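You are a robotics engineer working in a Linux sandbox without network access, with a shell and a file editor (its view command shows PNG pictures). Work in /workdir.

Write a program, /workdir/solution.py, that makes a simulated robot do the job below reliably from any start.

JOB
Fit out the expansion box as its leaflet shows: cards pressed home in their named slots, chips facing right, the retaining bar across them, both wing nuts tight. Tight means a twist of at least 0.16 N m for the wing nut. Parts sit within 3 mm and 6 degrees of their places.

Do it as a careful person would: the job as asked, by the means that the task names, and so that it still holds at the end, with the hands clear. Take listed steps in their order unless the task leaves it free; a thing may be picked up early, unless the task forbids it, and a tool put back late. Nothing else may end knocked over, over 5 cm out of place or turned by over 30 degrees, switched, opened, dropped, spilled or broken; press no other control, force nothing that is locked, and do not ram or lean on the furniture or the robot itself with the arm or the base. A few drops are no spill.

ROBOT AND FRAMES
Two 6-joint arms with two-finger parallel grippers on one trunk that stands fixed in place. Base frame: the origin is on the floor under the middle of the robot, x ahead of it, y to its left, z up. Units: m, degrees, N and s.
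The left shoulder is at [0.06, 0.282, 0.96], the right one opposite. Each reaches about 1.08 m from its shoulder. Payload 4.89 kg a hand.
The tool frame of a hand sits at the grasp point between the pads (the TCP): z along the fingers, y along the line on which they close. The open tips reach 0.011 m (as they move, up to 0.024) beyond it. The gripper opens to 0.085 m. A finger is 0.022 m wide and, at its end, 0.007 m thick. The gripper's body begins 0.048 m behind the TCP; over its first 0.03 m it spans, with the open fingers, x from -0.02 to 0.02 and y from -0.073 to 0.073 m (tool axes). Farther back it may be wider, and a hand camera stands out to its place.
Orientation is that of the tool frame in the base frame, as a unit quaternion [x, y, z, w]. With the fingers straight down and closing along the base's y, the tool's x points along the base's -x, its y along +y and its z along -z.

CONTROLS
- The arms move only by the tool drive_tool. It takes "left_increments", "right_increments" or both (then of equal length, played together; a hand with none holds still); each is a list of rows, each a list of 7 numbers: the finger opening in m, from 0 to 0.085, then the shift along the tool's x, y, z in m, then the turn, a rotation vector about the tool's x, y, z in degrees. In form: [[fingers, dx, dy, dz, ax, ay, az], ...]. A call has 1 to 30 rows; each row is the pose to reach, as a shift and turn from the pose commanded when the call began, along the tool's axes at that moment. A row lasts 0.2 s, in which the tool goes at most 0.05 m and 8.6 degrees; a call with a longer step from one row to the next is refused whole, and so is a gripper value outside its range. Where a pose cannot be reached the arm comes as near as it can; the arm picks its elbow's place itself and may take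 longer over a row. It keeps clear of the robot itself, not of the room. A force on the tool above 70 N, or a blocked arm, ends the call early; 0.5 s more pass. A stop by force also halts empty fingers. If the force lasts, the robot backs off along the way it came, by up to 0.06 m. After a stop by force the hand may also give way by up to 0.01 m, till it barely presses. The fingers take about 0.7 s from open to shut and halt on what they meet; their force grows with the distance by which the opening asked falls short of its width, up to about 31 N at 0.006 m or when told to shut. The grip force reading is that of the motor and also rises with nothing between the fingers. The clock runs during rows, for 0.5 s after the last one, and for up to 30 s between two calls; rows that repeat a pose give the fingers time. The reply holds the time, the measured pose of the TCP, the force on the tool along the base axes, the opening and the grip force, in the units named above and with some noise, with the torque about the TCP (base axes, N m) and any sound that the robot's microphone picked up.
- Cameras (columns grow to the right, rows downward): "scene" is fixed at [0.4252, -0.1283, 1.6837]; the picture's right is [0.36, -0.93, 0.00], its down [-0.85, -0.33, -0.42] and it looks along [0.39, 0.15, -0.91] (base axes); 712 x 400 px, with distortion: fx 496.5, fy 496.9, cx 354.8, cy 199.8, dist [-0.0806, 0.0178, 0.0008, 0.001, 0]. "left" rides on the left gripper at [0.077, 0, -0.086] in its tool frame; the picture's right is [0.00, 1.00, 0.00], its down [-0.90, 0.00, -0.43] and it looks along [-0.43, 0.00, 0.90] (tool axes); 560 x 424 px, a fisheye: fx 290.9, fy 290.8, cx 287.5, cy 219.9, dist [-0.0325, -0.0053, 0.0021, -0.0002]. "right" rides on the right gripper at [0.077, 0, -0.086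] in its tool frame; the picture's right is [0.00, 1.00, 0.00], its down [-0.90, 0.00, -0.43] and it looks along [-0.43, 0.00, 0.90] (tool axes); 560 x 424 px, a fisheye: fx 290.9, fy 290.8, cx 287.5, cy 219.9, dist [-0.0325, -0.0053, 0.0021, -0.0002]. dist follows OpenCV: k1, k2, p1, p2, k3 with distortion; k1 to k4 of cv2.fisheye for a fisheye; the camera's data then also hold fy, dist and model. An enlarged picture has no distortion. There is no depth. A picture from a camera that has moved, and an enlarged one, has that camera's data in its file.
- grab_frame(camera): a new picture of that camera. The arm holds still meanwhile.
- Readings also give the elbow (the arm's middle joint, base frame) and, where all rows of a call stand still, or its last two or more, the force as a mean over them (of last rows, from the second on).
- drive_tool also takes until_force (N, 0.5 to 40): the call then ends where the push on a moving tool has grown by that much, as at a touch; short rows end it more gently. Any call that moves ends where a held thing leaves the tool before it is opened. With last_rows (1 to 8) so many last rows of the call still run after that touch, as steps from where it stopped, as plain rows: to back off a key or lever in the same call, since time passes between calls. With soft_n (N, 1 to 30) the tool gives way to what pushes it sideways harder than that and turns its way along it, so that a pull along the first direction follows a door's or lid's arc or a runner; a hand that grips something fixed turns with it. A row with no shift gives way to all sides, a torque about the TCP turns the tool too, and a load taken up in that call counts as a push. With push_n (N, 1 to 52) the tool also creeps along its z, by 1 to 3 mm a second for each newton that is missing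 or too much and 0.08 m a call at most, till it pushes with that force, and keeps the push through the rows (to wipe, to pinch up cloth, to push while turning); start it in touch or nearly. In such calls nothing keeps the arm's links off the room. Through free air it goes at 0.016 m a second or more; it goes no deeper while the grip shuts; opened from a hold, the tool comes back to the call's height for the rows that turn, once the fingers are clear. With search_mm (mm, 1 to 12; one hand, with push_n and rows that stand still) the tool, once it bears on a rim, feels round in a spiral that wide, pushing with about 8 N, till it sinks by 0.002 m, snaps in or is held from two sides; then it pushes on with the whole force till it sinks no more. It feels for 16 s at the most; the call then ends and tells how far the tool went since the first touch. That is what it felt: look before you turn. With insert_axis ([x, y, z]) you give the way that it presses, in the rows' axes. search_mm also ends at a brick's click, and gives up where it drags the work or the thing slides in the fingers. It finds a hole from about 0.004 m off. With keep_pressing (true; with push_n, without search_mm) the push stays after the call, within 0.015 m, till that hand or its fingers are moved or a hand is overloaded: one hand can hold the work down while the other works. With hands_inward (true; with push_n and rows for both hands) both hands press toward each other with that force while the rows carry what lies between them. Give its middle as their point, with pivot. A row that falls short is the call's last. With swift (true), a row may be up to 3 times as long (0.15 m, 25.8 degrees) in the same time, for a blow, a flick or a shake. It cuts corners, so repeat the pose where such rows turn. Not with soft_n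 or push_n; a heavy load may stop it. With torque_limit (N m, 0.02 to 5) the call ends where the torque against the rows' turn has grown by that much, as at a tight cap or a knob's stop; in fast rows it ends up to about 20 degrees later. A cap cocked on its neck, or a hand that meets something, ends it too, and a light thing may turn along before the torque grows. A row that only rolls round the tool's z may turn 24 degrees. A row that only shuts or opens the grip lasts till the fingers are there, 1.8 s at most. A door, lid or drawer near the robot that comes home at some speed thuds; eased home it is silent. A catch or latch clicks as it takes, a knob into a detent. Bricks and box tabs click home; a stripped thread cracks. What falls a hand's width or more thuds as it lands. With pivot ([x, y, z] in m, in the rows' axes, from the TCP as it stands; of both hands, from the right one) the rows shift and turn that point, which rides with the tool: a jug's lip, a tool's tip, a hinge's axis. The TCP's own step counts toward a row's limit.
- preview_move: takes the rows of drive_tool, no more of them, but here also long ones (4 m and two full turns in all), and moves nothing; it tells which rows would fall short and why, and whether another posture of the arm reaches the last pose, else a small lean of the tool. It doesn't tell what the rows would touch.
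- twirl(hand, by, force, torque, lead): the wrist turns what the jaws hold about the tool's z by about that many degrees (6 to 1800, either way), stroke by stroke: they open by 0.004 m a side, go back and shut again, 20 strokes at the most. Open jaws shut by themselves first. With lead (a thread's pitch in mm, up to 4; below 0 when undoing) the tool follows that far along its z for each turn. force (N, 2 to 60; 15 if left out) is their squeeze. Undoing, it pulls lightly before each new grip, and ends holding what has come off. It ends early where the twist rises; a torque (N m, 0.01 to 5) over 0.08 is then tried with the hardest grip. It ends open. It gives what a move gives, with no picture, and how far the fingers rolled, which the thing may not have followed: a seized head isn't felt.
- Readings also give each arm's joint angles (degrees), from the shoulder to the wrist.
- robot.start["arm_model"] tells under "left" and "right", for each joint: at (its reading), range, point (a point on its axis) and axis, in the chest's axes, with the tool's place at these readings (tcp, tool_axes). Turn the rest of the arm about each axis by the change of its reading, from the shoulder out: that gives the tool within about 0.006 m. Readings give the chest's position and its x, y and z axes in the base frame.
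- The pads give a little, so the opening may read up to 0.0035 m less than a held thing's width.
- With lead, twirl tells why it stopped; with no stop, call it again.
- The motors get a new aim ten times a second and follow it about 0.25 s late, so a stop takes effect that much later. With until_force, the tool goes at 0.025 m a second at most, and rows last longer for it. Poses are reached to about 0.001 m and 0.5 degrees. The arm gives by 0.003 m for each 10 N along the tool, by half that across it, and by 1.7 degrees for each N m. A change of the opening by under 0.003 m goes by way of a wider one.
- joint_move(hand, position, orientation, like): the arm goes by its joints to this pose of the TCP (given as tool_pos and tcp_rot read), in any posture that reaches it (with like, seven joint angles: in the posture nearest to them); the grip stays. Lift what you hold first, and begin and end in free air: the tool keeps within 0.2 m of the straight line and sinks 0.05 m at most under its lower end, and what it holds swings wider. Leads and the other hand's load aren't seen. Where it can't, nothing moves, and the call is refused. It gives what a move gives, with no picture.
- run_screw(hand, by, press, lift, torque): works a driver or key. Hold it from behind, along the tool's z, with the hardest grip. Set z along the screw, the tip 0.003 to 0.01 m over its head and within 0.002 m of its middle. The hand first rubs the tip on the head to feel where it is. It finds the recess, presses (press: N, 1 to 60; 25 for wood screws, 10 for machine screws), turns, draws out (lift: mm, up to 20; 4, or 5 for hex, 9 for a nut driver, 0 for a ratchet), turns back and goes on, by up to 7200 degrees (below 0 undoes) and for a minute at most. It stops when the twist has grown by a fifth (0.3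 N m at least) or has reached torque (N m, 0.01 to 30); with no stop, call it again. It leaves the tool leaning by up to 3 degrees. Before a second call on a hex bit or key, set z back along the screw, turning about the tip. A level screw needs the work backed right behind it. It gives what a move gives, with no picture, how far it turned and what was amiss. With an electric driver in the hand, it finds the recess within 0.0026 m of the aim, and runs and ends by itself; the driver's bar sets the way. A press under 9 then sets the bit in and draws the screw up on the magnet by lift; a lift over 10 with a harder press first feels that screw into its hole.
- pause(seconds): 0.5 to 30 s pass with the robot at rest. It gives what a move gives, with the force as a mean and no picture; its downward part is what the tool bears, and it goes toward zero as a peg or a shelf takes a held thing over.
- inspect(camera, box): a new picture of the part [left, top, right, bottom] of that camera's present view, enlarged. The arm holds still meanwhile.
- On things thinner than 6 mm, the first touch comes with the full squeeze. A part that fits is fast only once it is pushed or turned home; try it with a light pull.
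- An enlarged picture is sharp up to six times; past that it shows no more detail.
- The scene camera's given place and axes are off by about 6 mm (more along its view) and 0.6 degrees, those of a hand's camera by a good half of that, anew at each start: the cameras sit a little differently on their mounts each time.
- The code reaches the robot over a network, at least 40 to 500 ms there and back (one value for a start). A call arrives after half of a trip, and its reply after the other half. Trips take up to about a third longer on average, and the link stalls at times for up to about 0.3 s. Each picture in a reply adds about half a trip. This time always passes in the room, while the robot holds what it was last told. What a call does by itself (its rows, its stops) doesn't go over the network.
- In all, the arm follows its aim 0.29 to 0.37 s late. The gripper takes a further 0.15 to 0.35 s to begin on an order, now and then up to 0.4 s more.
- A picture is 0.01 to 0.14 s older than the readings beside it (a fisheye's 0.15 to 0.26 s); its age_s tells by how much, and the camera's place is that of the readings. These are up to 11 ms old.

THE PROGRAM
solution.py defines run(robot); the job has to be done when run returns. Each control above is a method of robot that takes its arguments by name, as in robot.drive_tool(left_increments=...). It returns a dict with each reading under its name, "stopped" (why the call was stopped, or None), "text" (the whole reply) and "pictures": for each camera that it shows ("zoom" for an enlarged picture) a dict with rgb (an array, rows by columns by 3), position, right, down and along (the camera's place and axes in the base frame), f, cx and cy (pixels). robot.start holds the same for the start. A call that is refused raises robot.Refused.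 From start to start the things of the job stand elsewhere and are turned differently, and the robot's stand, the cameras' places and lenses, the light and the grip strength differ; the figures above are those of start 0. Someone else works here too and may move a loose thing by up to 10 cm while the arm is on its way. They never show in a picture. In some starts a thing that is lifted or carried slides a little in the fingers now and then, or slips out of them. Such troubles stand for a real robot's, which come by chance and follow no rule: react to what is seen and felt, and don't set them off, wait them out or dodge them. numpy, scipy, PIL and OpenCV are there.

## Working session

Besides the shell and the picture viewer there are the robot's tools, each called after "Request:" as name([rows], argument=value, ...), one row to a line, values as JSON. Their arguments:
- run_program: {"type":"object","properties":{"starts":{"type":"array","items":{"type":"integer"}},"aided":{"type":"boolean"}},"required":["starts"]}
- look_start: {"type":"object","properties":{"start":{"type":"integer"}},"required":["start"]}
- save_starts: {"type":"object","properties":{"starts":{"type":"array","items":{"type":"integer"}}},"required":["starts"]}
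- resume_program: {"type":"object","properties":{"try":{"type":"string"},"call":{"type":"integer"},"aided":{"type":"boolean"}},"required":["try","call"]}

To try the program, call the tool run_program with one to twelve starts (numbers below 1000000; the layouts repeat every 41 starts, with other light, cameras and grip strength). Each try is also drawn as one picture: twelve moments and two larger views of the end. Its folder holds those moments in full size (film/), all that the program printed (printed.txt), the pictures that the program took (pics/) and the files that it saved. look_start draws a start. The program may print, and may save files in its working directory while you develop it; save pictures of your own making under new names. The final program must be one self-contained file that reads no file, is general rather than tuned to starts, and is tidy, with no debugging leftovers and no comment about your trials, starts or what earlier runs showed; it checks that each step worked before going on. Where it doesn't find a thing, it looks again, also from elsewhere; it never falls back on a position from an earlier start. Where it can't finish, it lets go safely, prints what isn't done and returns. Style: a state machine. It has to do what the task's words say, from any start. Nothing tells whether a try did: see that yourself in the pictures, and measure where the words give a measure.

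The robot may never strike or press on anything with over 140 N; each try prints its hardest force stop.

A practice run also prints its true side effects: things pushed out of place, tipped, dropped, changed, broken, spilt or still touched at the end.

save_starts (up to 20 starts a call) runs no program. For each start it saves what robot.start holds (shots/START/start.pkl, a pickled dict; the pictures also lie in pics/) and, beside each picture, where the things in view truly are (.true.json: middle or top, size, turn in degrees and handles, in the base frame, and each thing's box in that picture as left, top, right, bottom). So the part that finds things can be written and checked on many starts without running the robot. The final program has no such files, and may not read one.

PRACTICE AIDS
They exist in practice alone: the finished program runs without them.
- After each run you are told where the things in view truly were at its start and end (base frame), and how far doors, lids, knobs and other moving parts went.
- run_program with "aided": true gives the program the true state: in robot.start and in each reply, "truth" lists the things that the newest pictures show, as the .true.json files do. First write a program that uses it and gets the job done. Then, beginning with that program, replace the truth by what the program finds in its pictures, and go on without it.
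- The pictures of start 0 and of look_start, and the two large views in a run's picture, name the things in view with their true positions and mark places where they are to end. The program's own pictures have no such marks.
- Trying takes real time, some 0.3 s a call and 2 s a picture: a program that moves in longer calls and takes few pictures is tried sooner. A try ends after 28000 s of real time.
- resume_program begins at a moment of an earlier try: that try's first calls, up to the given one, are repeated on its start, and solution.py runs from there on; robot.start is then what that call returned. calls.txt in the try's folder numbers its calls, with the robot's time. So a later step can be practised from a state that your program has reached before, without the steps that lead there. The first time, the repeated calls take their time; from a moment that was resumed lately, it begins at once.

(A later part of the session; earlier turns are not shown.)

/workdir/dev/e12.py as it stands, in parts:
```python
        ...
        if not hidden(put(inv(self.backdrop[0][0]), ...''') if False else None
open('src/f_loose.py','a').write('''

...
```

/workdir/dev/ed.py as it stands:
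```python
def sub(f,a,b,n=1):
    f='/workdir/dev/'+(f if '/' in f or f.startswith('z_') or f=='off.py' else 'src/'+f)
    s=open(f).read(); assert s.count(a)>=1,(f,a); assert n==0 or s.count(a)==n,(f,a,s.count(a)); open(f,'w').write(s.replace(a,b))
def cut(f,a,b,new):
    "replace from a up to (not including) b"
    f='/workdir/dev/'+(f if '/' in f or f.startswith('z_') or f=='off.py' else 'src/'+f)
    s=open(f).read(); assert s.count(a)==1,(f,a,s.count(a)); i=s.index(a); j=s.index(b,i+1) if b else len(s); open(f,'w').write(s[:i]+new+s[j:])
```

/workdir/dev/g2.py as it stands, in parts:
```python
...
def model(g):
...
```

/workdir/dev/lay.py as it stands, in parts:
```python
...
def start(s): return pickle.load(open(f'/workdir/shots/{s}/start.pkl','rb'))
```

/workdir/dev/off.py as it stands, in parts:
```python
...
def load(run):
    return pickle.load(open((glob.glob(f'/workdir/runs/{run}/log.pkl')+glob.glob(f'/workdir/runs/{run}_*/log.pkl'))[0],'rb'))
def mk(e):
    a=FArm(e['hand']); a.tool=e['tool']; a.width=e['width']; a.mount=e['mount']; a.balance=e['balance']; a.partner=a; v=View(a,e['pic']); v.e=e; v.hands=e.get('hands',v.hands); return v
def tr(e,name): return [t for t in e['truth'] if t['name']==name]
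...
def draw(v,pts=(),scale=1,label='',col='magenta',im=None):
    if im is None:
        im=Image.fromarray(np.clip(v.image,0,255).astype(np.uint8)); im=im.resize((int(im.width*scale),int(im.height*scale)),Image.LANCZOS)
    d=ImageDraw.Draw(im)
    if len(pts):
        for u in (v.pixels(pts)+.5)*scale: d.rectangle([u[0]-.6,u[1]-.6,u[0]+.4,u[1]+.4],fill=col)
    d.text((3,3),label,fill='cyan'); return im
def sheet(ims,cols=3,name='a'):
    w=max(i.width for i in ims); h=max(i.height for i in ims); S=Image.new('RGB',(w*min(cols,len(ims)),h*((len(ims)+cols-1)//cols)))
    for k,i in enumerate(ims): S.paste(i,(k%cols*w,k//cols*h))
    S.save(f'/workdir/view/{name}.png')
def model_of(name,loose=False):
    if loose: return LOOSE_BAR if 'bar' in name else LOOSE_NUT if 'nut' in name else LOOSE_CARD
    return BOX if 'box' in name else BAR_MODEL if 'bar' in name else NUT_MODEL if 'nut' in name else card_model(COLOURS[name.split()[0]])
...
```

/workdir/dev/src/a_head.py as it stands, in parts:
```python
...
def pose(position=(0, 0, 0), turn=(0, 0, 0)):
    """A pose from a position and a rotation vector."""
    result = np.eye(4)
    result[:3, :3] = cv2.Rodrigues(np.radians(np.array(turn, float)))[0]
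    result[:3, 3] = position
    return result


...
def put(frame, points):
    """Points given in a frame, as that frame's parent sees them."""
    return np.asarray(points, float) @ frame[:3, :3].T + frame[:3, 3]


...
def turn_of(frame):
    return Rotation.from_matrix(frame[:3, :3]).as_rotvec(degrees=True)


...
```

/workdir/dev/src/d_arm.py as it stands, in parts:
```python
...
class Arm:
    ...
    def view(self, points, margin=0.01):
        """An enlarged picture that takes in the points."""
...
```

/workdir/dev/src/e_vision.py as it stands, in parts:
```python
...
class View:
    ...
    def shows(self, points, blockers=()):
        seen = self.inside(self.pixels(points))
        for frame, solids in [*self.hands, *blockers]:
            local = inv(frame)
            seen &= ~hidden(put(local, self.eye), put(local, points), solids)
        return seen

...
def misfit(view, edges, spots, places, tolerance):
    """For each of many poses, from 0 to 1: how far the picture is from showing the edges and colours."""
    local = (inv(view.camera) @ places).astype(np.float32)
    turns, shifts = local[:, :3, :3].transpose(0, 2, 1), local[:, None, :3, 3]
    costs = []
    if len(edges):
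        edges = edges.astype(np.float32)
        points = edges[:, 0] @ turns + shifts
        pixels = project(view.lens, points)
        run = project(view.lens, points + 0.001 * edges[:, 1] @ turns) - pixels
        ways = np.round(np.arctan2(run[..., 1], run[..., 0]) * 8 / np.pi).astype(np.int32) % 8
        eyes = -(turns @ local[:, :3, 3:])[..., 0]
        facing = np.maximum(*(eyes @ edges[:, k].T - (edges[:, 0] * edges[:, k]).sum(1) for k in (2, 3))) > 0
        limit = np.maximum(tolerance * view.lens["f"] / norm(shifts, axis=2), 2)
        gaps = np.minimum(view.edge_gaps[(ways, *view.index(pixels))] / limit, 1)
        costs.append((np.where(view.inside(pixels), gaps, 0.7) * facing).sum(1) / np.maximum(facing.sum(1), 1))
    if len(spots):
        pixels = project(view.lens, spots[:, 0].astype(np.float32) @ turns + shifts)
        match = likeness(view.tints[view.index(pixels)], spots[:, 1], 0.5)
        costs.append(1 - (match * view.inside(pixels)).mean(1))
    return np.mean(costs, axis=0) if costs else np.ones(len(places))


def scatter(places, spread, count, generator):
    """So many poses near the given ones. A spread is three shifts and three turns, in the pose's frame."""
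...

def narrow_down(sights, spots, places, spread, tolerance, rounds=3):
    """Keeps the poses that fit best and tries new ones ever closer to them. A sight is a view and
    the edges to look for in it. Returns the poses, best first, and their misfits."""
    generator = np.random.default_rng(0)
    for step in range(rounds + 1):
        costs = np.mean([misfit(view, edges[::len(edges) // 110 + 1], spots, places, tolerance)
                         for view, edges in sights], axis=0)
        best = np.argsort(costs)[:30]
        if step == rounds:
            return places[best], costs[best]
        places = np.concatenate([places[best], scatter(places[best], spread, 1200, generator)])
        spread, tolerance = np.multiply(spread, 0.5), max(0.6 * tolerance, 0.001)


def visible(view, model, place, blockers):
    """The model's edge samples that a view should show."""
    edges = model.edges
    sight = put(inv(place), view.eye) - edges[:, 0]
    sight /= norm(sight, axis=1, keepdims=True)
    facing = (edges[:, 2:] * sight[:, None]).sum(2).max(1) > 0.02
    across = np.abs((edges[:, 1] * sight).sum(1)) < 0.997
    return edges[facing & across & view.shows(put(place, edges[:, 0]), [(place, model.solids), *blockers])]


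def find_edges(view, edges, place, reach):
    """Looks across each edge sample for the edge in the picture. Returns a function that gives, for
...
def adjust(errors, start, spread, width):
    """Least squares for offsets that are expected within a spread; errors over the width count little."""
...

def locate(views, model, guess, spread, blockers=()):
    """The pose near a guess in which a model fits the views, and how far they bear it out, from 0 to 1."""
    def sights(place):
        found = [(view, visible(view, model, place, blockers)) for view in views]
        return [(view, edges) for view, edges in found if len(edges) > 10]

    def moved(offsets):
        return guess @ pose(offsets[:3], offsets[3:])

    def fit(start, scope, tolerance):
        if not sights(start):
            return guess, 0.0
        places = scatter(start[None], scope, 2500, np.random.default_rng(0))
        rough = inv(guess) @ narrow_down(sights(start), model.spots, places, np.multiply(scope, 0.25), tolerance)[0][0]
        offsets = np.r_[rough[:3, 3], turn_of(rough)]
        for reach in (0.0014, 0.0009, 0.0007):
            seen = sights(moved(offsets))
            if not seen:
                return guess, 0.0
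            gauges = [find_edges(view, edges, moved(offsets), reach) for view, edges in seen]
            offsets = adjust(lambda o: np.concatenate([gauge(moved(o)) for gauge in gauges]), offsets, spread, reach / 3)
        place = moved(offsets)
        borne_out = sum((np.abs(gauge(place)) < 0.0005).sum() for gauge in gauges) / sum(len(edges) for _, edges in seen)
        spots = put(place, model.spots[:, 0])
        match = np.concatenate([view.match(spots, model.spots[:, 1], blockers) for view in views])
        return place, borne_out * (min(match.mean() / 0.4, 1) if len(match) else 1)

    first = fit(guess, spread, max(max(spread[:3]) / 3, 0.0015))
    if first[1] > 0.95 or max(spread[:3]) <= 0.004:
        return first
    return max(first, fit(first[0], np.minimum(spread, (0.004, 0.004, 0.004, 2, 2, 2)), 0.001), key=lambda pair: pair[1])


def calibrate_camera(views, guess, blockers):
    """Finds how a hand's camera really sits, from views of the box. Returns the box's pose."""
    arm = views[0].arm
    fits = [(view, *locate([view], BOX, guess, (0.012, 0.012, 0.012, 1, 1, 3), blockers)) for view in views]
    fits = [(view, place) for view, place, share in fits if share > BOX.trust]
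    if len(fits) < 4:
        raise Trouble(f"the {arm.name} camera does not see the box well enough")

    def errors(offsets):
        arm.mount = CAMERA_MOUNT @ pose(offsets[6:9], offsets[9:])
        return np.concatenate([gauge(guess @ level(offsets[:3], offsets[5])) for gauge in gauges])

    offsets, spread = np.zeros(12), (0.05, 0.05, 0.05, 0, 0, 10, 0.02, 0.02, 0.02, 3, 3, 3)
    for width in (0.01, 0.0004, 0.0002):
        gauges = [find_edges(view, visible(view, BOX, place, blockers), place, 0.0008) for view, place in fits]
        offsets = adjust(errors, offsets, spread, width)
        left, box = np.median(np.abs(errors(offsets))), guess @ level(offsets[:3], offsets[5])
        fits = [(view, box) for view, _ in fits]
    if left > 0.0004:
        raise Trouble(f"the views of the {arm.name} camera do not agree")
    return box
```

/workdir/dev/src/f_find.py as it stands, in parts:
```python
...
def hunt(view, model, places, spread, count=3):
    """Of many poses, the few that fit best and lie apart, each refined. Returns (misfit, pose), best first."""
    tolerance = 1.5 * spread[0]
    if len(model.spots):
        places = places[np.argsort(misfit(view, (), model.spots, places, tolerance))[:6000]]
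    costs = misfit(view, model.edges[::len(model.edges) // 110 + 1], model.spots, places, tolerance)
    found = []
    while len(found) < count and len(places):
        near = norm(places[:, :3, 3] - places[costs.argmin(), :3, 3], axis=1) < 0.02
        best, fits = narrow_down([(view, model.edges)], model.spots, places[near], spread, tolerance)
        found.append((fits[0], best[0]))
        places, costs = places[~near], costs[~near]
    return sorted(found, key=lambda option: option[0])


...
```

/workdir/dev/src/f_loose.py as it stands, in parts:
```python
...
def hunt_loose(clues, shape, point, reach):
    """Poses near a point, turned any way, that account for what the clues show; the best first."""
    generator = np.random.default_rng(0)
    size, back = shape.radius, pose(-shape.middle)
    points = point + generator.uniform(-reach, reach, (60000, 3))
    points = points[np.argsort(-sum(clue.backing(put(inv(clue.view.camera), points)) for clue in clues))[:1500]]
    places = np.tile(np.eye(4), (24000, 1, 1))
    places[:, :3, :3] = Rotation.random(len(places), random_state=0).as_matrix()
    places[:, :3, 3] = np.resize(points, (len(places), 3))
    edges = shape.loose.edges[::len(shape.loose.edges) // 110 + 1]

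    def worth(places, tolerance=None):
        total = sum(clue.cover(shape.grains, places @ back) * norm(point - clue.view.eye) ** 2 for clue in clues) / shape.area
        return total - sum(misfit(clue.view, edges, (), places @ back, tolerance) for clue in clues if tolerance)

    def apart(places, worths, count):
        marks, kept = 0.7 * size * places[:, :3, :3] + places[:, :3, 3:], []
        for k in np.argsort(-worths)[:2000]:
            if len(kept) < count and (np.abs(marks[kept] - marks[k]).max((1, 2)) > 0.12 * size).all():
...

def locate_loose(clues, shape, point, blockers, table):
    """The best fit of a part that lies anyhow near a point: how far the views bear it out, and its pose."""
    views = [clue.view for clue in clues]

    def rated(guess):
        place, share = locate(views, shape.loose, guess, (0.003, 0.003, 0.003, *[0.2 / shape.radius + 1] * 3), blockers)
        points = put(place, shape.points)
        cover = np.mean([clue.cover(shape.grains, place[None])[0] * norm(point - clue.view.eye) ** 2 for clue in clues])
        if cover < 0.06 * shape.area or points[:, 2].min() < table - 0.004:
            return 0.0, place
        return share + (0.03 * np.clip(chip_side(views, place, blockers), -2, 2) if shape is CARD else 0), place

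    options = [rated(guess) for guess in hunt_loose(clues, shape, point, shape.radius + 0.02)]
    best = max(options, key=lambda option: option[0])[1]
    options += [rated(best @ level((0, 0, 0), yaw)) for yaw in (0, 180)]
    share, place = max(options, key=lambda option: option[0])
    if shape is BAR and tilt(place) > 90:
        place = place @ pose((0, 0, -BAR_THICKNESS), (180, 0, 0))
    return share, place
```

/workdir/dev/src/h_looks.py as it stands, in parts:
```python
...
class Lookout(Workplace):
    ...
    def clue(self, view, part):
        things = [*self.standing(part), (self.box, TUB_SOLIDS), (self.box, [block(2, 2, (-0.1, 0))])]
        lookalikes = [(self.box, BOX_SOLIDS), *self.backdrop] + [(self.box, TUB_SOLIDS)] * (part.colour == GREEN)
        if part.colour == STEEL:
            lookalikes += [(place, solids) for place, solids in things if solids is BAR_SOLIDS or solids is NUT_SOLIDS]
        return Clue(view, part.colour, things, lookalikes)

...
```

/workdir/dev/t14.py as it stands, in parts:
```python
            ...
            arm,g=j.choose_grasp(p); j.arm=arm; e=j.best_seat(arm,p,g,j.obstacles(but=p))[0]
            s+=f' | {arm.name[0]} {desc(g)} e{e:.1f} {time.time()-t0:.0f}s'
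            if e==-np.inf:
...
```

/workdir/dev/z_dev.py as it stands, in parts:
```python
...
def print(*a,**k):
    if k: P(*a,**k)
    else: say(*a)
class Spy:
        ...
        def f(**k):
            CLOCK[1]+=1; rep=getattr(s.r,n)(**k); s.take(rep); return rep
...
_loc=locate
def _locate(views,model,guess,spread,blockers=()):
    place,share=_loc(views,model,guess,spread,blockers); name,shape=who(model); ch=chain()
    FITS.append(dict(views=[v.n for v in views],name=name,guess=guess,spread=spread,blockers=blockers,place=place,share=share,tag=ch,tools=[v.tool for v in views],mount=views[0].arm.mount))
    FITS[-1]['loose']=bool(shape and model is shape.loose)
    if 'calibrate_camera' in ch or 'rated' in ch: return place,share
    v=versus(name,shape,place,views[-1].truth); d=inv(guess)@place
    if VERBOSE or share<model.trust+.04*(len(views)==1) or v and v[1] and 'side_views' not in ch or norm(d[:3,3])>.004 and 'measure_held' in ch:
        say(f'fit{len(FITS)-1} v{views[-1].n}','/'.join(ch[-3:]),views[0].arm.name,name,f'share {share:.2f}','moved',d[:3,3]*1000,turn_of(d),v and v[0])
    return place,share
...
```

View /workdir/view/a.png

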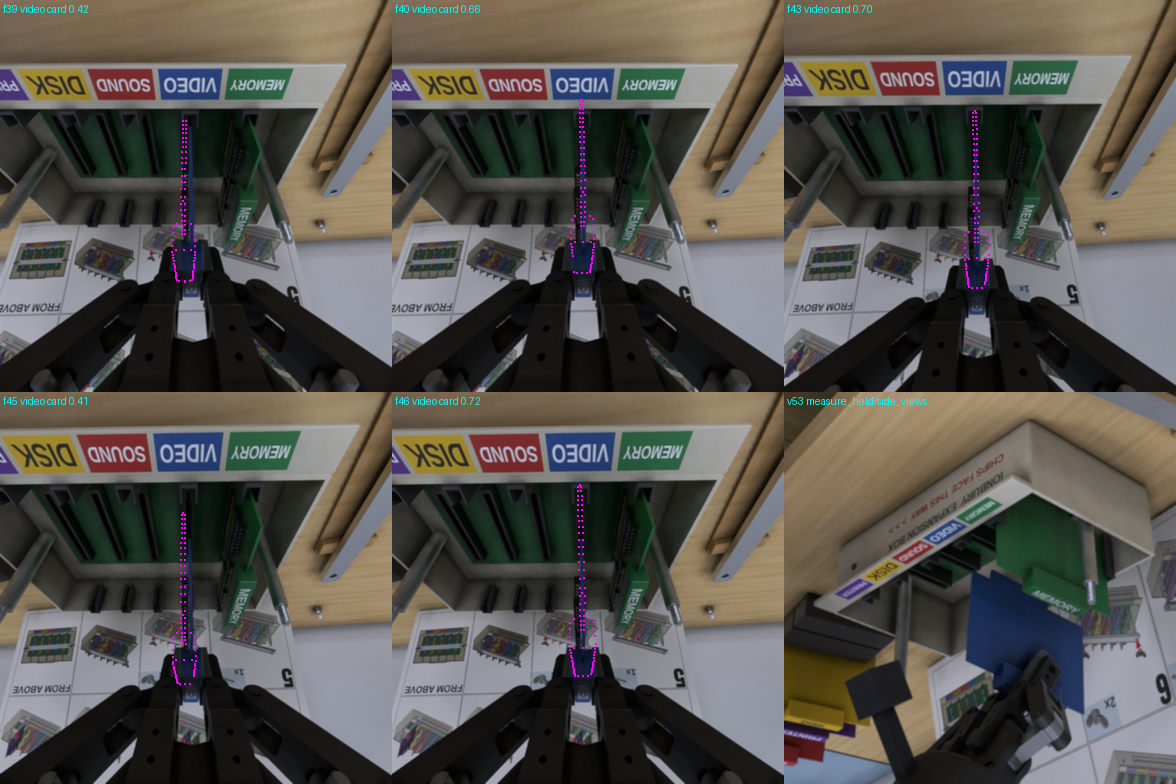

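```bash
cd /workdir/dev && cat > t15.py <<'E'
from off import *
L,F=load(sys.argv[1]); f=F[int(sys.argv[2])]; ims=[]
m=model_of(f['name'],f.get('loose'))
vs=[]
for n,t in zip(f['views'],f['tools']):
    v=mk(L[n]); v.tool=t; vs.append(v)
    for lab in('guess','place'):
        P=f[lab]; e=visible(v,m,P,f['blockers'])
        g=find_edges(v,e,P,.001); r=g(P)
        print(n,lab,len(e),(abs(r)<.0005).sum(),'misfit',misfit(v,e[::len(e)//110+1],(),P[None],.005),misfit(v,(),m.spots,P[None],.005))
        ims.append(draw(v,put(P,e[:,0]),1,lab))
        if len(m.spots): draw(v,put(P,m.spots[:,0]),1,col='yellow',im=ims[-1])
print(f['spread'])
sheet(ims,2)
E
python3 t15.py 033_start3 39
```

```text
51 guess 125 75 misfit [0.168] [0.7697]
51 place 128 38 misfit [0.5541] [0.4062]
52 guess 132 120 misfit [0.0721] [0.2345]
52 place 130 70 misfit [0.266] [0.0257]
[0.0015 0.004  0.016  5.     1.     1.    ]
```

View /workdir/view/a.png

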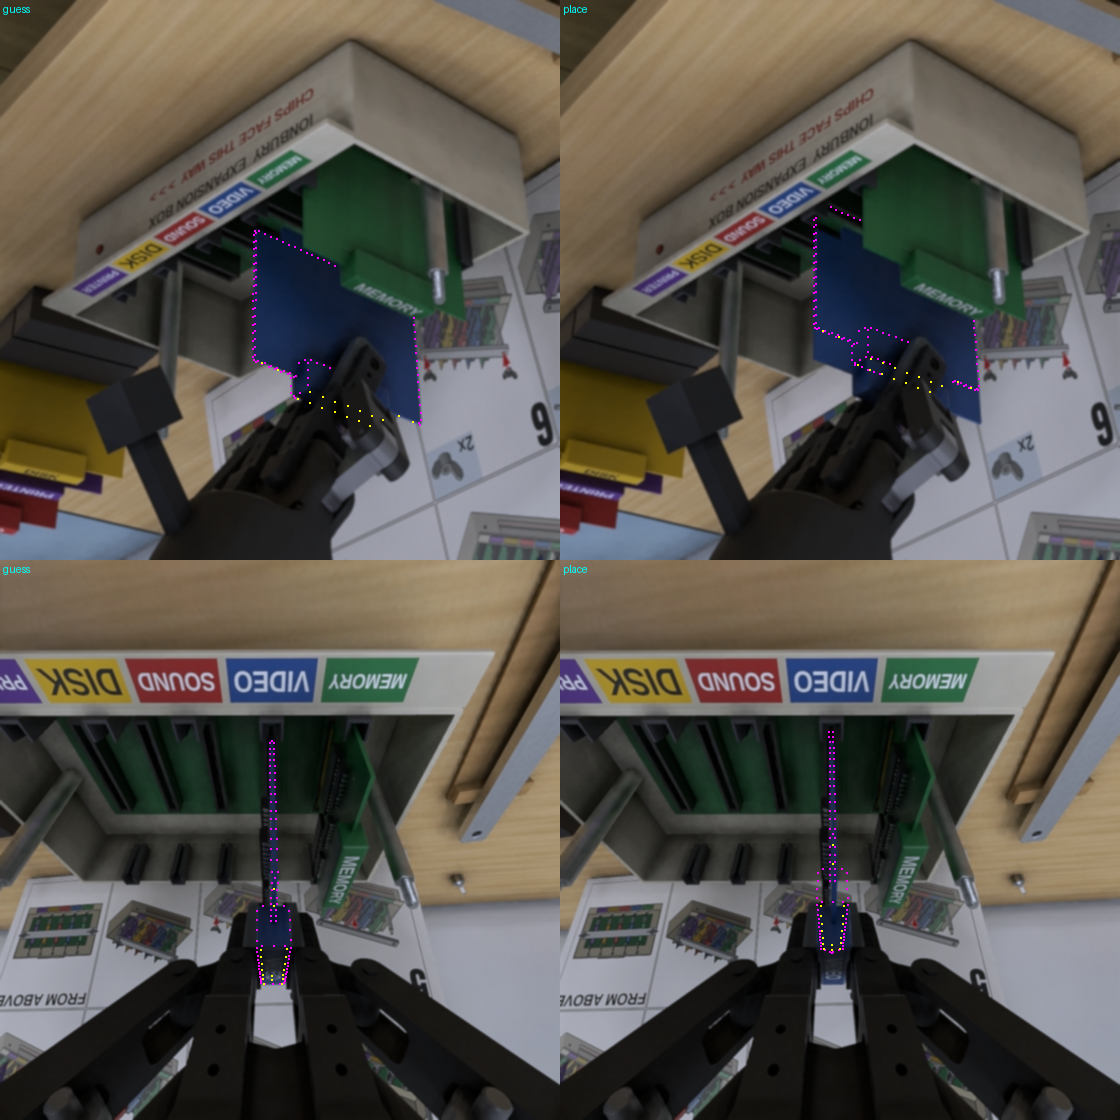

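```bash
cd /workdir/dev && cp -r src old/src_034 && cat > e1.py <<'E'
from ed import *
cut('e_vision.py','def narrow_down(','def visible(','''def narrow_down(sights, places, spread, tolerance, rounds=3):
    """Keeps the poses that fit best and tries new ones ever closer to them. A sight is a view with
    the edges and spots to look for in it. Returns the poses, best first, and their misfits."""
    generator = np.random.default_rng(0)
    for step in range(rounds + 1):
        costs = np.mean([misfit(*sight, places, tolerance) for sight in sights], axis=0)
        best = np.argsort(costs)[:30]
        if step == rounds:
            return places[best], costs[best]
        places = np.concatenate([places[best], scatter(places[best], spread, 1200, generator)])
        spread, tolerance = np.multiply(spread, 0.5), max(0.6 * tolerance, 0.001)


''')
sub('e_vision.py',"        edges = edges.astype(np.float32)\n","        edges = edges[::len(edges) // 110 + 1].astype(np.float32)\n")
cut('e_vision.py','def locate(','def calibrate_camera(','''def locate(views, model, guess, spread, blockers=()):
    """The pose near a guess in which a model fits the views, and how far they bear it out, from 0 to 1."""
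    def sights(place):
        found = [(view, visible(view, model, place, blockers),
                  model.spots[view.shows(put(place, model.spots[:, 0]), blockers)]) for view in views]
        return [sight for sight in found if len(sight[1]) > 10]

    def moved(offsets):
        return guess @ pose(offsets[:3], offsets[3:])

    def searched(start, scope, tolerance):
        places = scatter(start[None], scope, 2500, np.random.default_rng(0))
        return narrow_down(sights(start), places, np.multiply(scope, 0.25), tolerance)[0][0] if sights(start) else start

    def refined(start):
        offsets = np.r_[(inv(guess) @ start)[:3, 3], turn_of(inv(guess) @ start)]
        for reach in (0.0014, 0.0009, 0.0007):
            seen = sights(moved(offsets))
            if not seen:
                return guess, 0.0
            gauges = [find_edges(view, edges, moved(offsets), reach) for view, edges, _ in seen]
            offsets = adjust(lambda o: np.concatenate([gauge(moved(o)) for gauge in gauges]), offsets, spread, reach / 3)
        place = moved(offsets)
        borne_out = sum((np.abs(gauge(place)) < 0.0005).sum() for gauge in gauges) / sum(len(sight[1]) for sight in seen)
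        spots = put(place, model.spots[:, 0])
        match = np.concatenate([view.match(spots, model.spots[:, 1], blockers) for view in views])
        return place, borne_out * (min(match.mean() / 0.4, 1) if len(match) else 1)

    fits = [refined(guess), refined(searched(guess, spread, max(max(spread[:3]) / 3, 0.0015)))]
    if fits[1][1] < 0.95 and max(spread[:3]) > 0.004:
        fits.append(refined(searched(fits[1][0], np.minimum(spread, (0.004, 0.004, 0.004, 2, 2, 2)), 0.001)))
    return max(fits, key=lambda fit: fit[1])


''')
sub('f_find.py',"misfit(view, model.edges[::len(model.edges) // 110 + 1], model.spots, places, tolerance)","misfit(view, model.edges, model.spots, places, tolerance)")
sub('f_find.py',"narrow_down([(view, model.edges)], model.spots, places[near], spread, tolerance)","narrow_down([(view, model.edges, model.spots)], places[near], spread, tolerance)")
sub('f_loose.py',"    edges = shape.loose.edges[::len(shape.loose.edges) // 110 + 1]\n","")
sub('f_loose.py',"misfit(clue.view, edges, (), places @ back, tolerance)","misfit(clue.view, shape.loose.edges, (), places @ back, tolerance)")
E
python3 e1.py
cat > t16.py <<'E'
"regression of locate on logged fits"
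from off import *
np.set_printoptions(precision=1,suppress=True,linewidth=200,floatmode='fixed')
def err(name,place,truth):
    ts=[t for t in truth if t['name']==name]
    if not ts: return None
    c=put(place,(0,-.0085,.06) if 'box' in name else (0,0,-.043) if 'card' in name else (0,0,-.004) if 'bar' in name else (0,0,.0083))
    t=min(ts,key=lambda t:norm(c-t['centre'])); return (c-t['centre'])*1000
for run in sys.argv[1:]:
    L,F=load(run); t0=time.time(); n=0
    for k,f in enumerate(F):
        tag='/'.join(f['tag'])
        if 'calibrate_camera' in tag or 'rated' in tag or f['name']=='?' or 'side_views' in tag or 'locate_loose' in tag: continue
        if 'box' in f['name'] and k%3: continue
        vs=[]
        for i,t in zip(f['views'],f['tools']):
            v=mk(L[i]); v.tool=t; vs.append(v)
        m=model_of(f['name'],f.get('loose')); P,s=locate(vs,m,f['guess'],f['spread'],f['blockers']); n+=1
        T=L[f['views'][-1]]['truth']; a,b=err(f['name'],f['place'],T),err(f['name'],P,T)
        if a is None: continue
        ok0,ok1=f['share']>m.trust*(.85 if len(vs)>1 and 'measure_held' in tag else 1),s>m.trust*(.85 if len(vs)>1 and 'measure_held' in tag else 1)
        if ok0!=ok1 or ok1 and (abs(norm(a)-norm(b))>.7 or norm(b)>2.5): print(run,k,f['tag'][-3:],f['name'],len(vs),f"old {f['share']:.2f} {a} new {s:.2f} {b}",flush=True)
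    print(run,n,'fits',f'{time.time()-t0:.0f}s',flush=True)
E
(timeout 550 python3 t16.py 033_start3 033_start5 032_start12 032_start20 032_start9 > o1.txt 2>&1 &) ; timeout 550 python3 t16.py 033_start6 033_start11 032_start16 032_start37 032_start3 > o2.txt 2>&1; sleep 20; cat o1.txt o2.txt | cut -c1-220
```

```text
033_start3 39 ['carry', 'measure_held', 'measure'] video card 2 old 0.42 [ -0.4  -0.5 -17.5] new 0.75 [-0.3 -0.4 -0.0]
033_start3 40 ['carry', 'measure_held', 'measure'] video card 1 old 0.66 [ -8.0   0.1 -14.2] new 0.92 [-0.5 -0.3  0.3]
033_start3 42 ['carry', 'measure_held', 'measure'] video card 2 old 0.46 [ -0.6   0.3 -16.4] new 0.76 [-0.5  0.1  0.6]
033_start3 43 ['carry', 'measure_held', 'measure'] video card 1 old 0.70 [-12.2   1.5 -14.4] new 0.73 [ -6.9   0.4 -14.4]
033_start3 46 ['carry', 'measure_held', 'measure'] video card 1 old 0.72 [-20.0   2.7 -12.8] new 0.72 [-20.0   2.7 -12.8]
033_start3 58 fits 47s
033_start5 53 fits 38s
032_start12 81 ['search', 'search', 'examine_nut'] wing nut 1 old 0.96 [ 1.9  0.1 -5.1] new 0.96 [ 1.9  0.1 -5.1]
032_start12 82 ['search', 'search', 'examine_nut'] wing nut 1 old 0.98 [ 1.9 -0.1 -5.1] new 0.98 [ 1.9 -0.1 -5.1]
032_start12 83 ['search', 'search', 'examine_nut'] wing nut 1 old 0.98 [ 1.8 -0.1 -5.1] new 0.98 [ 1.8 -0.1 -5.1]
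032_start12 84 ['search', 'search', 'examine_nut'] wing nut 1 old 0.99 [ 1.9 -0.2 -5.1] new 0.99 [ 1.9 -0.2 -5.1]
032_start12 85 ['search', 'search', 'examine_nut'] wing nut 1 old 1.00 [ 2.1 -0.2 -5.1] new 1.00 [ 2.1 -0.2 -5.1]
032_start12 86 ['search', 'search', 'examine_nut'] wing nut 1 old 0.99 [ 2.1 -0.2 -5.1] new 0.99 [ 2.1 -0.2 -5.1]
032_start12 87 ['search', 'search', 'examine_nut'] wing nut 1 old 0.98 [ 1.9 -0.1 -5.1] new 0.98 [ 1.9 -0.1 -5.1]
032_start12 55 fits 37s
032_start20 53 fits 33s
032_start9 59 ['search', 'examine_bar', 'measure'] retaining bar 1 old 0.75 [121.3  -4.5 -81.0] new 0.76 [121.3  -4.5 -81.0]
032_start9 61 ['search', 'examine_bar', 'measure'] retaining bar 1 old 0.92 [130.0 -10.6 -82.6] new 0.68 [120.8 -25.4 -82.6]
032_start9 62 ['search', 'examine_bar', 'measure'] retaining bar 1 old 0.90 [130.0  -1.9 -82.2] new 0.85 [129.4   0.8 -81.3]
032_start9 63 ['search', 'examine_bar', 'measure'] retaining bar 1 old 0.90 [129.7 -10.6 -82.1] new 0.92 [130.5  -2.2 -82.7]
032_start9 64 ['search', 'examine_bar', 'measure'] retaining bar 1 old 0.91 [130.4  -2.3 -81.9] new 0.92 [130.0 -10.3 -82.0]
032_start9 65 ['search', 'examine_bar', 'measure'] retaining bar 1 old 0.93 [130.4  -1.7 -82.7] new 0.90 [129.9  -1.8 -82.2]
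032_start9 34 fits 24s
033_start6 40 ['carry', 'measure_held', 'measure'] video card 2 old 0.52 [ -0.8   1.7 -15.3] new 0.78 [ 0.0 -0.1 -0.2]
033_start6 41 ['carry', 'measure_held', 'measure'] video card 1 old 0.62 [ -1.8   2.2 -14.1] new 0.93 [-0.2  0.3 -0.1]
033_start6 42 ['carry', 'measure_held', 'measure'] video card 2 old 0.51 [ -0.8   1.7 -16.0] new 0.78 [ 0.0  0.0 -0.1]
033_start6 43 ['carry', 'measure_held', 'measure'] video card 1 old 0.71 [  4.5  -4.8 -19.0] new 0.92 [-0.3  0.4  0.1]
033_start6 46 ['carry', 'measure_held', 'measure'] video card 1 old 0.69 [  4.4  -3.9 -19.0] new 0.72 [  3.7  -4.4 -18.9]
033_start6 85 ['_run_code', 'pick', 'measure'] disk card 1 old 0.76 [ 2.4  1.6 -0.6] new 0.76 [ 2.4  1.6 -0.6]
033_start6 218 ['_run_code', 'pick', 'measure'] retaining bar 1 old 0.71 [-5.2 -0.5  4.0] new 0.71 [-5.2 -0.5  4.0]
033_start6 70 fits 53s
033_start11 62 fits 42s
032_start16 63 ['search', 'examine_bar', 'measure'] retaining bar 1 old 0.90 [ 713.3 -479.4  754.6] new 0.90 [ 713.4 -477.0  754.3]
032_start16 64 ['search', 'examine_bar', 'measure'] retaining bar 1 old 0.92 [ 713.0 -370.2  753.9] new 0.93 [ 712.9 -367.6  754.2]
032_start16 65 ['search', 'examine_bar', 'measure'] retaining bar 1 old 0.84 [ 711.9 -282.5  753.9] new 0.84 [ 711.5 -282.1  754.6]
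032_start16 66 ['search', 'examine_bar', 'measure'] retaining bar 1 old 0.89 [ 711.9 -355.7  755.5] new 0.88 [ 711.6 -352.6  756.1]
032_start16 67 ['search', 'examine_bar', 'measure'] retaining bar 1 old 0.93 [ 712.1 -369.0  755.6] new 0.92 [ 712.3 -368.9  755.2]
032_start16 68 ['search', 'examine_bar', 'measure'] retaining bar 1 old 0.87 [ 711.6 -368.2  756.6] new 0.88 [ 711.7 -368.8  756.4]
032_start16 37 fits 27s
032_start37 36 ['carry', 'measure_held', 'measure'] sound card 2 old 0.77 [-0.0  0.5  0.3] new 0.56 [-1.1  0.7 -1.9]
032_start37 63 ['search', 'examine_bar', 'measure'] retaining bar 1 old 0.85 [825.0 -48.7 750.2] new 0.85 [825.0 -48.7 750.2]
032_start37 70 ['search', 'examine_bar', 'measure'] retaining bar 1 old 0.96 [ 715.1 -494.5  748.0] new 0.91 [ 715.0 -497.4  748.4]
032_start37 71 ['search', 'examine_bar', 'measure'] retaining bar 1 old 0.94 [ 714.6 -482.5  748.7] new 0.89 [ 715.2 -490.5  747.8]
032_start37 72 ['search', 'examine_bar', 'measure'] retaining bar 1 old 0.97 [ 715.0 -491.0  748.4] new 0.97 [ 715.0 -492.5  748.4]
032_start37 73 ['search', 'examine_bar', 'measure'] retaining bar 1 old 0.93 [ 715.2 -492.5  747.4] new 0.92 [ 714.8 -492.5  748.2]
032_start37 74 ['search', 'examine_bar', 'measure'] retaining bar 1 old 0.92 [ 715.3 -475.7  747.1] new 0.93 [ 714.7 -465.9  748.0]
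032_start37 46 fits 33s
032_start3 29 ['carry', 'measure_held', 'measure'] video card 2 old 0.70 [-0.8  1.1 -0.9] new 0.73 [-0.0  0.6 -0.2]
032_start3 38 ['carry', 'measure_held', 'measure'] video card 2 old 0.73 [-1.7  1.4 -0.9] new 0.74 [ 0.0 -0.1 -0.0]
032_start3 77 ['search', 'examine_bar', 'measure'] retaining bar 1 old 0.95 [ 118.3 -170.8  -88.1] new 0.94 [ 118.5 -170.2  -88.5]
032_start3 78 ['search', 'examine_bar', 'measure'] retaining bar 1 old 0.96 [ 118.6 -163.0  -89.5] new 0.96 [ 118.5 -161.6  -89.5]
032_start3 79 ['search', 'examine_bar', 'measure'] retaining bar 1 old 0.96 [ 118.0 -162.8  -87.9] new 0.95 [ 118.3 -165.1  -88.6]
032_start3 80 ['search', 'examine_bar', 'measure'] retaining bar 1 old 0.94 [ 118.5 -171.7  -89.4] new 0.95 [ 118.3 -173.1  -89.0]
032_start3 81 ['search', 'examine_bar', 'measure'] retaining bar 1 old 0.95 [ 117.2 -170.9  -86.8] new 0.85 [ 117.9 -182.3  -88.2]
032_start3 82 ['search', 'examine_bar', 'measure'] retaining bar 1 old 0.93 [ 118.4 -164.7  -88.4] new 0.94 [ 118.4 -154.3  -88.6]
032_start3 47 fits 33s
```

```bash
cd /workdir/dev && cat > t17.py <<'E'
from off import *
np.set_printoptions(precision=1,suppress=True,linewidth=200,floatmode='fixed')
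rows=[]
for run in sys.argv[1:]:
    L,F=load(run)
    for k,f in enumerate(F):
        if 'bar' not in f['name'] or f['share']<.5: continue
        tag='/'.join(f['tag'][-3:])
        if 'rated' in tag and not (k+1==len(F) or 'rated' not in '/'.join(F[k+1]['tag'])): continue
        m=model_of(f['name'],f.get('loose')); n=g=na=ga=0
        for i,t in zip(f['views'],f['tools']):
            v=mk(L[i]); v.tool=t; e=visible(v,m,f['place'],f['blockers'])
            key=np.abs(e[:,0,0])>.0995; key&=np.abs(e[:,1,0])<.99
            if key.sum()>3: r=find_edges(v,e[key],f['place'],.0007)(f['place']); n+=key.sum(); g+=(abs(r)<.0005).sum()
            if (~key).sum()>3: r=find_edges(v,e[~key],f['place'],.0007)(f['place']); na+=(~key).sum(); ga+=(abs(r)<.0005).sum()
        T=tr(L[f['views'][-1]],'retaining bar'); e=norm(put(f['place'],(0,0,-.004))-T[0]['centre'])*1000 if T else 999
        rows.append((e>3,tag,f"{run} {k} share {f['share']:.2f} err {e:.0f} keys {g}/{n} = {g/max(n,1):.2f} rest {ga/max(na,1):.2f} of {na} loose {f.get('loose')}"))
for r in sorted(rows): print(*r)
E
python3 t17.py 033_start3 033_start5 033_start6 033_start11 032_start9 032_start16 032_start37 032_start3 032_start5 032_start11 032_start12 032_start20 | cut -c1-170
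```

```text
False _run_code/pick/measure 033_start11 136 share 0.91 err 0 keys 35/48 = 0.73 rest 0.99 of 92 loose False
False _run_code/pick/measure 033_start11 145 share 0.89 err 1 keys 30/48 = 0.62 rest 1.00 of 92 loose False
False _run_code/pick/measure 033_start3 106 share 0.92 err 1 keys 37/48 = 0.77 rest 1.00 of 92 loose False
False _run_code/pick/measure 033_start3 115 share 0.94 err 1 keys 35/48 = 0.73 rest 1.00 of 92 loose False
False _run_code/pick/measure 033_start5 108 share 0.93 err 0 keys 34/48 = 0.71 rest 1.00 of 92 loose False
False _run_code/pick/measure 033_start5 117 share 0.89 err 1 keys 8/24 = 0.33 rest 1.00 of 77 loose False
False _run_code/pick/measure 033_start6 159 share 0.92 err 0 keys 35/48 = 0.73 rest 1.00 of 92 loose False
False carry/measure_held/measure 032_start11 66 share 0.86 err 1 keys 57/86 = 0.66 rest 0.94 of 192 loose None
False carry/measure_held/measure 032_start11 68 share 0.89 err 0 keys 62/86 = 0.72 rest 0.96 of 187 loose None
False carry/measure_held/measure 032_start12 65 share 0.88 err 1 keys 97/122 = 0.80 rest 0.95 of 199 loose None
False carry/measure_held/measure 032_start12 67 share 0.89 err 1 keys 92/116 = 0.79 rest 0.95 of 198 loose None
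False carry/measure_held/measure 032_start20 66 share 0.93 err 0 keys 50/60 = 0.83 rest 0.97 of 153 loose None
False carry/measure_held/measure 032_start20 68 share 0.94 err 1 keys 53/60 = 0.88 rest 0.97 of 152 loose None
False carry/measure_held/measure 033_start11 148 share 0.90 err 1 keys 60/80 = 0.75 rest 0.96 of 200 loose False
False carry/measure_held/measure 033_start11 150 share 0.88 err 1 keys 59/80 = 0.74 rest 0.96 of 199 loose False
False carry/measure_held/measure 033_start3 118 share 0.90 err 1 keys 62/75 = 0.83 rest 0.96 of 179 loose False
False carry/measure_held/measure 033_start3 120 share 0.89 err 1 keys 54/68 = 0.79 rest 0.94 of 178 loose False
False carry/measure_held/measure 033_start5 120 share 0.95 err 1 keys 77/86 = 0.90 rest 0.99 of 160 loose False
False carry/measure_held/measure 033_start5 122 share 0.92 err 1 keys 77/86 = 0.90 rest 0.99 of 153 loose False
False carry/measure_held/measure 033_start6 221 share 0.90 err 1 keys 87/110 = 0.79 rest 0.96 of 202 loose False
False carry/measure_held/measure 033_start6 223 share 0.87 err 1 keys 89/110 = 0.81 rest 0.90 of 201 loose False
False check_seat/seen_in_box/measure 032_start11 72 share 0.90 err 0 keys 32/37 = 0.86 rest 0.91 of 138 loose None
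False check_seat/seen_in_box/measure 032_start12 71 share 0.95 err 1 keys 22/24 = 0.92 rest 0.95 of 130 loose None
False check_seat/seen_in_box/measure 032_start20 72 share 0.80 err 1 keys 27/35 = 0.77 rest 0.81 of 137 loose None
False check_seat/seen_in_box/measure 033_start11 154 share 0.90 err 1 keys 31/39 = 0.79 rest 0.91 of 138 loose False
False check_seat/seen_in_box/measure 033_start3 124 share 0.89 err 0 keys 29/37 = 0.78 rest 0.93 of 135 loose False
False check_seat/seen_in_box/measure 033_start5 126 share 0.90 err 0 keys 28/35 = 0.80 rest 0.91 of 138 loose False
False check_seat/seen_in_box/measure 033_start6 227 share 0.82 err 0 keys 28/35 = 0.80 rest 0.82 of 138 loose False
False locate_loose/locate_loose/rated 033_start11 144 share 0.66 err 1 keys 75/145 = 0.52 rest 0.71 of 406 loose True
False locate_loose/locate_loose/rated 033_start3 114 share 0.62 err 1 keys 68/140 = 0.49 rest 0.65 of 401 loose True
False locate_loose/locate_loose/rated 033_start5 116 share 0.69 err 1 keys 78/152 = 0.51 rest 0.72 of 361 loose True
False lower_bar/measure_held/measure 032_start11 70 share 0.92 err 0 keys 52/66 = 0.79 rest 0.96 of 185 loose None
False lower_bar/measure_held/measure 032_start12 69 share 0.92 err 0 keys 73/86 = 0.85 rest 0.97 of 195 loose None
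False lower_bar/measure_held/measure 032_start20 70 share 0.97 err 1 keys 39/44 = 0.89 rest 0.99 of 151 loose None
False lower_bar/measure_held/measure 033_start11 152 share 0.93 err 1 keys 48/62 = 0.77 rest 0.98 of 196 loose False
False lower_bar/measure_held/measure 033_start3 122 share 0.95 err 0 keys 42/51 = 0.82 rest 0.98 of 172 loose False
False lower_bar/measure_held/measure 033_start5 124 share 0.95 err 1 keys 53/66 = 0.80 rest 0.99 of 153 loose False
False lower_bar/measure_held/measure 033_start6 225 share 0.86 err 0 keys 75/91 = 0.82 rest 0.90 of 201 loose False
False pick/take/measure 032_start11 61 share 0.95 err 0 keys 37/48 = 0.77 rest 1.00 of 92 loose None
False pick/take/measure 032_start11 63 share 0.94 err 1 keys 36/48 = 0.75 rest 1.00 of 92 loose None
False pick/take/measure 032_start12 60 share 0.84 err 1 keys 48/60 = 0.80 rest 0.97 of 92 loose None
False pick/take/measure 032_start12 62 share 0.95 err 0 keys 56/60 = 0.93 rest 1.00 of 92 loose None
False pick/take/measure 032_start16 58 share 0.92 err 0 keys 35/48 = 0.73 rest 1.00 of 92 loose None
False pick/take/measure 032_start20 61 share 0.91 err 1 keys 29/48 = 0.60 rest 1.00 of 92 loose None
False pick/take/measure 032_start20 63 share 0.91 err 1 keys 31/48 = 0.65 rest 1.00 of 92 loose None
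False pick/take/measure 032_start3 71 share 0.89 err 1 keys 30/48 = 0.62 rest 1.00 of 92 loose None
False pick/take/measure 032_start37 60 share 0.94 err 0 keys 31/48 = 0.65 rest 1.00 of 92 loose None
False pick/take/measure 032_start5 58 share 0.90 err 1 keys 34/48 = 0.71 rest 1.00 of 92 loose None
False pick/take/measure 032_start9 58 share 0.92 err 0 keys 34/48 = 0.71 rest 1.00 of 92 loose None
False search/examine_bar/measure 032_start11 60 share 0.96 err 0 keys 40/48 = 0.83 rest 1.00 of 92 loose None
False search/examine_bar/measure 032_start11 62 share 0.96 err 1 keys 40/48 = 0.83 rest 1.00 of 92 loose None
False search/examine_bar/measure 032_start12 59 share 0.91 err 1 keys 35/48 = 0.73 rest 1.00 of 92 loose None
False search/examine_bar/measure 032_start12 61 share 0.95 err 1 keys 44/52 = 0.85 rest 0.98 of 134 loose None
False search/examine_bar/measure 032_start16 57 share 0.95 err 0 keys 36/52 = 0.69 rest 1.00 of 138 loose None
False search/examine_bar/measure 032_start20 60 share 0.93 err 0 keys 39/52 = 0.75 rest 0.99 of 138 loose None
False search/examine_bar/measure 032_start20 62 share 0.94 err 1 keys 39/52 = 0.75 rest 0.99 of 138 loose None
False search/examine_bar/measure 032_start3 70 share 0.88 err 0 keys 34/52 = 0.65 rest 0.94 of 138 loose None
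False search/examine_bar/measure 032_start37 59 share 0.96 err 0 keys 38/48 = 0.79 rest 1.00 of 92 loose None
False search/examine_bar/measure 032_start5 57 share 0.96 err 1 keys 37/48 = 0.77 rest 1.00 of 92 loose None
False search/examine_bar/measure 032_start9 57 share 0.97 err 1 keys 47/52 = 0.90 rest 1.00 of 138 loose None
False search/examine_bar/measure 033_start11 17 share 0.96 err 0 keys 36/48 = 0.75 rest 1.00 of 92 loose False
False search/examine_bar/measure 033_start3 17 share 0.93 err 0 keys 39/52 = 0.75 rest 0.97 of 138 loose False
False search/examine_bar/measure 033_start5 17 share 0.99 err 1 keys 42/48 = 0.88 rest 1.00 of 92 loose False
False search/examine_bar/measure 033_start6 11 share 0.90 err 1 keys 41/52 = 0.79 rest 0.93 of 138 loose False
True _run_code/pick/measure 033_start6 218 share 0.71 err 7 keys 19/56 = 0.34 rest 0.96 of 89 loose True
True locate_loose/locate_loose/rated 033_start6 199 share 0.56 err 49 keys 10/168 = 0.06 rest 0.72 of 532 loose True
True locate_loose/locate_loose/rated 033_start6 217 share 0.65 err 7 keys 67/244 = 0.27 rest 0.80 of 608 loose True
True search/examine_bar/measure 032_start16 59 share 0.62 err 1110 keys 6/36 = 0.17 rest 0.77 of 99 loose None
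True search/examine_bar/measure 032_start16 61 share 0.54 err 1112 keys 11/24 = 0.46 rest 0.57 of 88 loose None
True search/examine_bar/measure 032_start16 63 share 0.90 err 1144 keys 7/16 = 0.44 rest 0.98 of 92 loose None
True search/examine_bar/measure 032_start16 64 share 0.92 err 1102 keys 4/14 = 0.29 rest 1.00 of 92 loose None
True search/examine_bar/measure 032_start16 65 share 0.84 err 1075 keys 4/16 = 0.25 rest 0.95 of 92 loose None
True search/examine_bar/measure 032_start16 66 share 0.89 err 1097 keys 1/16 = 0.06 rest 1.00 of 92 loose None
True search/examine_bar/measure 032_start16 67 share 0.93 err 1102 keys 4/12 = 0.33 rest 1.00 of 91 loose None
True search/examine_bar/measure 032_start16 68 share 0.87 err 1102 keys 5/17 = 0.29 rest 1.00 of 92 loose None
True search/examine_bar/measure 032_start3 75 share 0.51 err 327 keys 2/7 = 0.29 rest 0.48 of 77 loose None
True search/examine_bar/measure 032_start3 77 share 0.95 err 226 keys 4/8 = 0.50 rest 0.98 of 92 loose None
True search/examine_bar/measure 032_start3 78 share 0.96 err 221 keys 2/6 = 0.33 rest 1.00 of 92 loose None
True search/examine_bar/measure 032_start3 79 share 0.96 err 219 keys 4/8 = 0.50 rest 1.00 of 92 loose None
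True search/examine_bar/measure 032_start3 80 share 0.94 err 227 keys 4/8 = 0.50 rest 0.98 of 92 loose None
True search/examine_bar/measure 032_start3 81 share 0.95 err 225 keys 2/8 = 0.25 rest 0.98 of 92 loose None
True search/examine_bar/measure 032_start3 82 share 0.93 err 221 keys 2/8 = 0.25 rest 0.99 of 92 loose None
True search/examine_bar/measure 032_start37 61 share 0.61 err 1061 keys 2/30 = 0.07 rest 0.77 of 105 loose None
True search/examine_bar/measure 032_start37 62 share 0.55 err 1057 keys 3/30 = 0.10 rest 0.67 of 109 loose None
True search/examine_bar/measure 032_start37 63 share 0.85 err 1116 keys 1/16 = 0.06 rest 0.99 of 87 loose None
True search/examine_bar/measure 032_start37 64 share 0.66 err 1113 keys 5/18 = 0.28 rest 0.73 of 86 loose None
True search/examine_bar/measure 032_start37 65 share 0.57 err 1113 keys 7/22 = 0.32 rest 0.62 of 87 loose None
True search/examine_bar/measure 032_start37 66 share 0.60 err 1109 keys 7/18 = 0.39 rest 0.59 of 111 loose None
True search/examine_bar/measure 032_start37 67 share 0.68 err 1112 keys 10/24 = 0.42 rest 0.75 of 92 loose None
True search/examine_bar/measure 032_start37 68 share 0.56 err 1099 keys 10/52 = 0.19 rest 0.73 of 109 loose None
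True search/examine_bar/measure 032_start37 69 share 0.63 err 1101 keys 17/48 = 0.35 rest 0.76 of 101 loose None
True search/examine_bar/measure 032_start37 70 share 0.96 err 1147 keys 4/6 = 0.67 rest 0.98 of 91 loose None
True search/examine_bar/measure 032_start37 71 share 0.94 err 1142 keys 3/8 = 0.38 rest 1.00 of 91 loose None
True search/examine_bar/measure 032_start37 72 share 0.97 err 1146 keys 5/6 = 0.83 rest 0.98 of 91 loose None
True search/examine_bar/measure 032_start37 73 share 0.93 err 1146 keys 4/12 = 0.33 rest 0.99 of 92 loose None
True search/examine_bar/measure 032_start37 74 share 0.92 err 1138 keys 1/12 = 0.08 rest 1.00 of 92 loose None
True search/examine_bar/measure 032_start5 59 share 0.52 err 12 keys 17/48 = 0.35 rest 0.48 of 92 loose None
True search/examine_bar/measure 032_start5 60 share 0.62 err 12 keys 27/48 = 0.56 rest 0.65 of 92 loose None
True search/examine_bar/measure 032_start5 61 share 0.62 err 12 keys 29/48 = 0.60 rest 0.60 of 92 loose None
True search/examine_bar/measure 032_start5 62 share 0.61 err 14 keys 19/48 = 0.40 rest 0.70 of 92 loose None
True search/examine_bar/measure 032_start5 63 share 0.91 err 291 keys 3/12 = 0.25 rest 1.00 of 90 loose None
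True search/examine_bar/measure 032_start5 64 share 0.81 err 310 keys 9/26 = 0.35 rest 0.92 of 91 loose None
True search/examine_bar/measure 032_start5 65 share 0.75 err 313 keys 3/30 = 0.10 rest 0.91 of 94 loose None
True search/examine_bar/measure 032_start5 66 share 0.92 err 204 keys 5/14 = 0.36 rest 1.00 of 92 loose None
True search/examine_bar/measure 032_start5 67 share 0.91 err 203 keys 2/12 = 0.17 rest 1.00 of 91 loose None
True search/examine_bar/measure 032_start5 68 share 0.88 err 220 keys 0/16 = 0.00 rest 1.00 of 92 loose None
True search/examine_bar/measure 032_start9 59 share 0.75 err 146 keys 17/43 = 0.40 rest 0.92 of 92 loose None
True search/examine_bar/measure 032_start9 60 share 0.72 err 147 keys 9/41 = 0.22 rest 0.93 of 92 loose None
True search/examine_bar/measure 032_start9 61 share 0.92 err 154 keys 5/16 = 0.31 rest 1.00 of 92 loose None
True search/examine_bar/measure 032_start9 62 share 0.90 err 154 keys 9/18 = 0.50 rest 0.98 of 92 loose None
True search/examine_bar/measure 032_start9 63 share 0.90 err 154 keys 2/12 = 0.17 rest 1.00 of 90 loose None
True search/examine_bar/measure 032_start9 64 share 0.91 err 154 keys 7/14 = 0.50 rest 0.98 of 92 loose None
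True search/examine_bar/measure 032_start9 65 share 0.93 err 154 keys 9/16 = 0.56 rest 0.98 of 92 loose None
True search/examine_bar/measure 033_start6 200 share 0.72 err 217 keys 3/34 = 0.09 rest 0.96 of 77 loose False
```

```bash
cd /workdir/dev && cat > t15.py <<'E'
"one fit on all its views; green = borne out"
from off import *
L,F=load(sys.argv[1]); ims=[]; sc=float(os.environ.get('S',.8))
for a in sys.argv[2:]:
    f=F[int(a)]; m=model_of(f['name'],f.get('loose')); P=f['place']
    for n,t in zip(f['views'],f['tools']):
        v=mk(L[n]); v.tool=t; e=visible(v,m,P,f['blockers'])
        ok=np.array([(lambda r:len(r) and abs(r[0])<.0005)(find_edges(v,e[k:k+1],P,.0007)(P)) for k in range(len(e))],bool)
        im=draw(v,put(P,e[~ok,0]),sc,f'{a} v{n} {ok.sum()}/{len(e)}',col='red'); draw(v,put(P,e[ok,0]),sc,col='lime',im=im); ims.append(im)
sheet(ims,int(os.environ.get('C',3)))
E
python3 t15.py 033_start3 114; cp ../view/a.png ../view/b.png; python3 t15.py 033_start6 217
```

```text
(no output)
```

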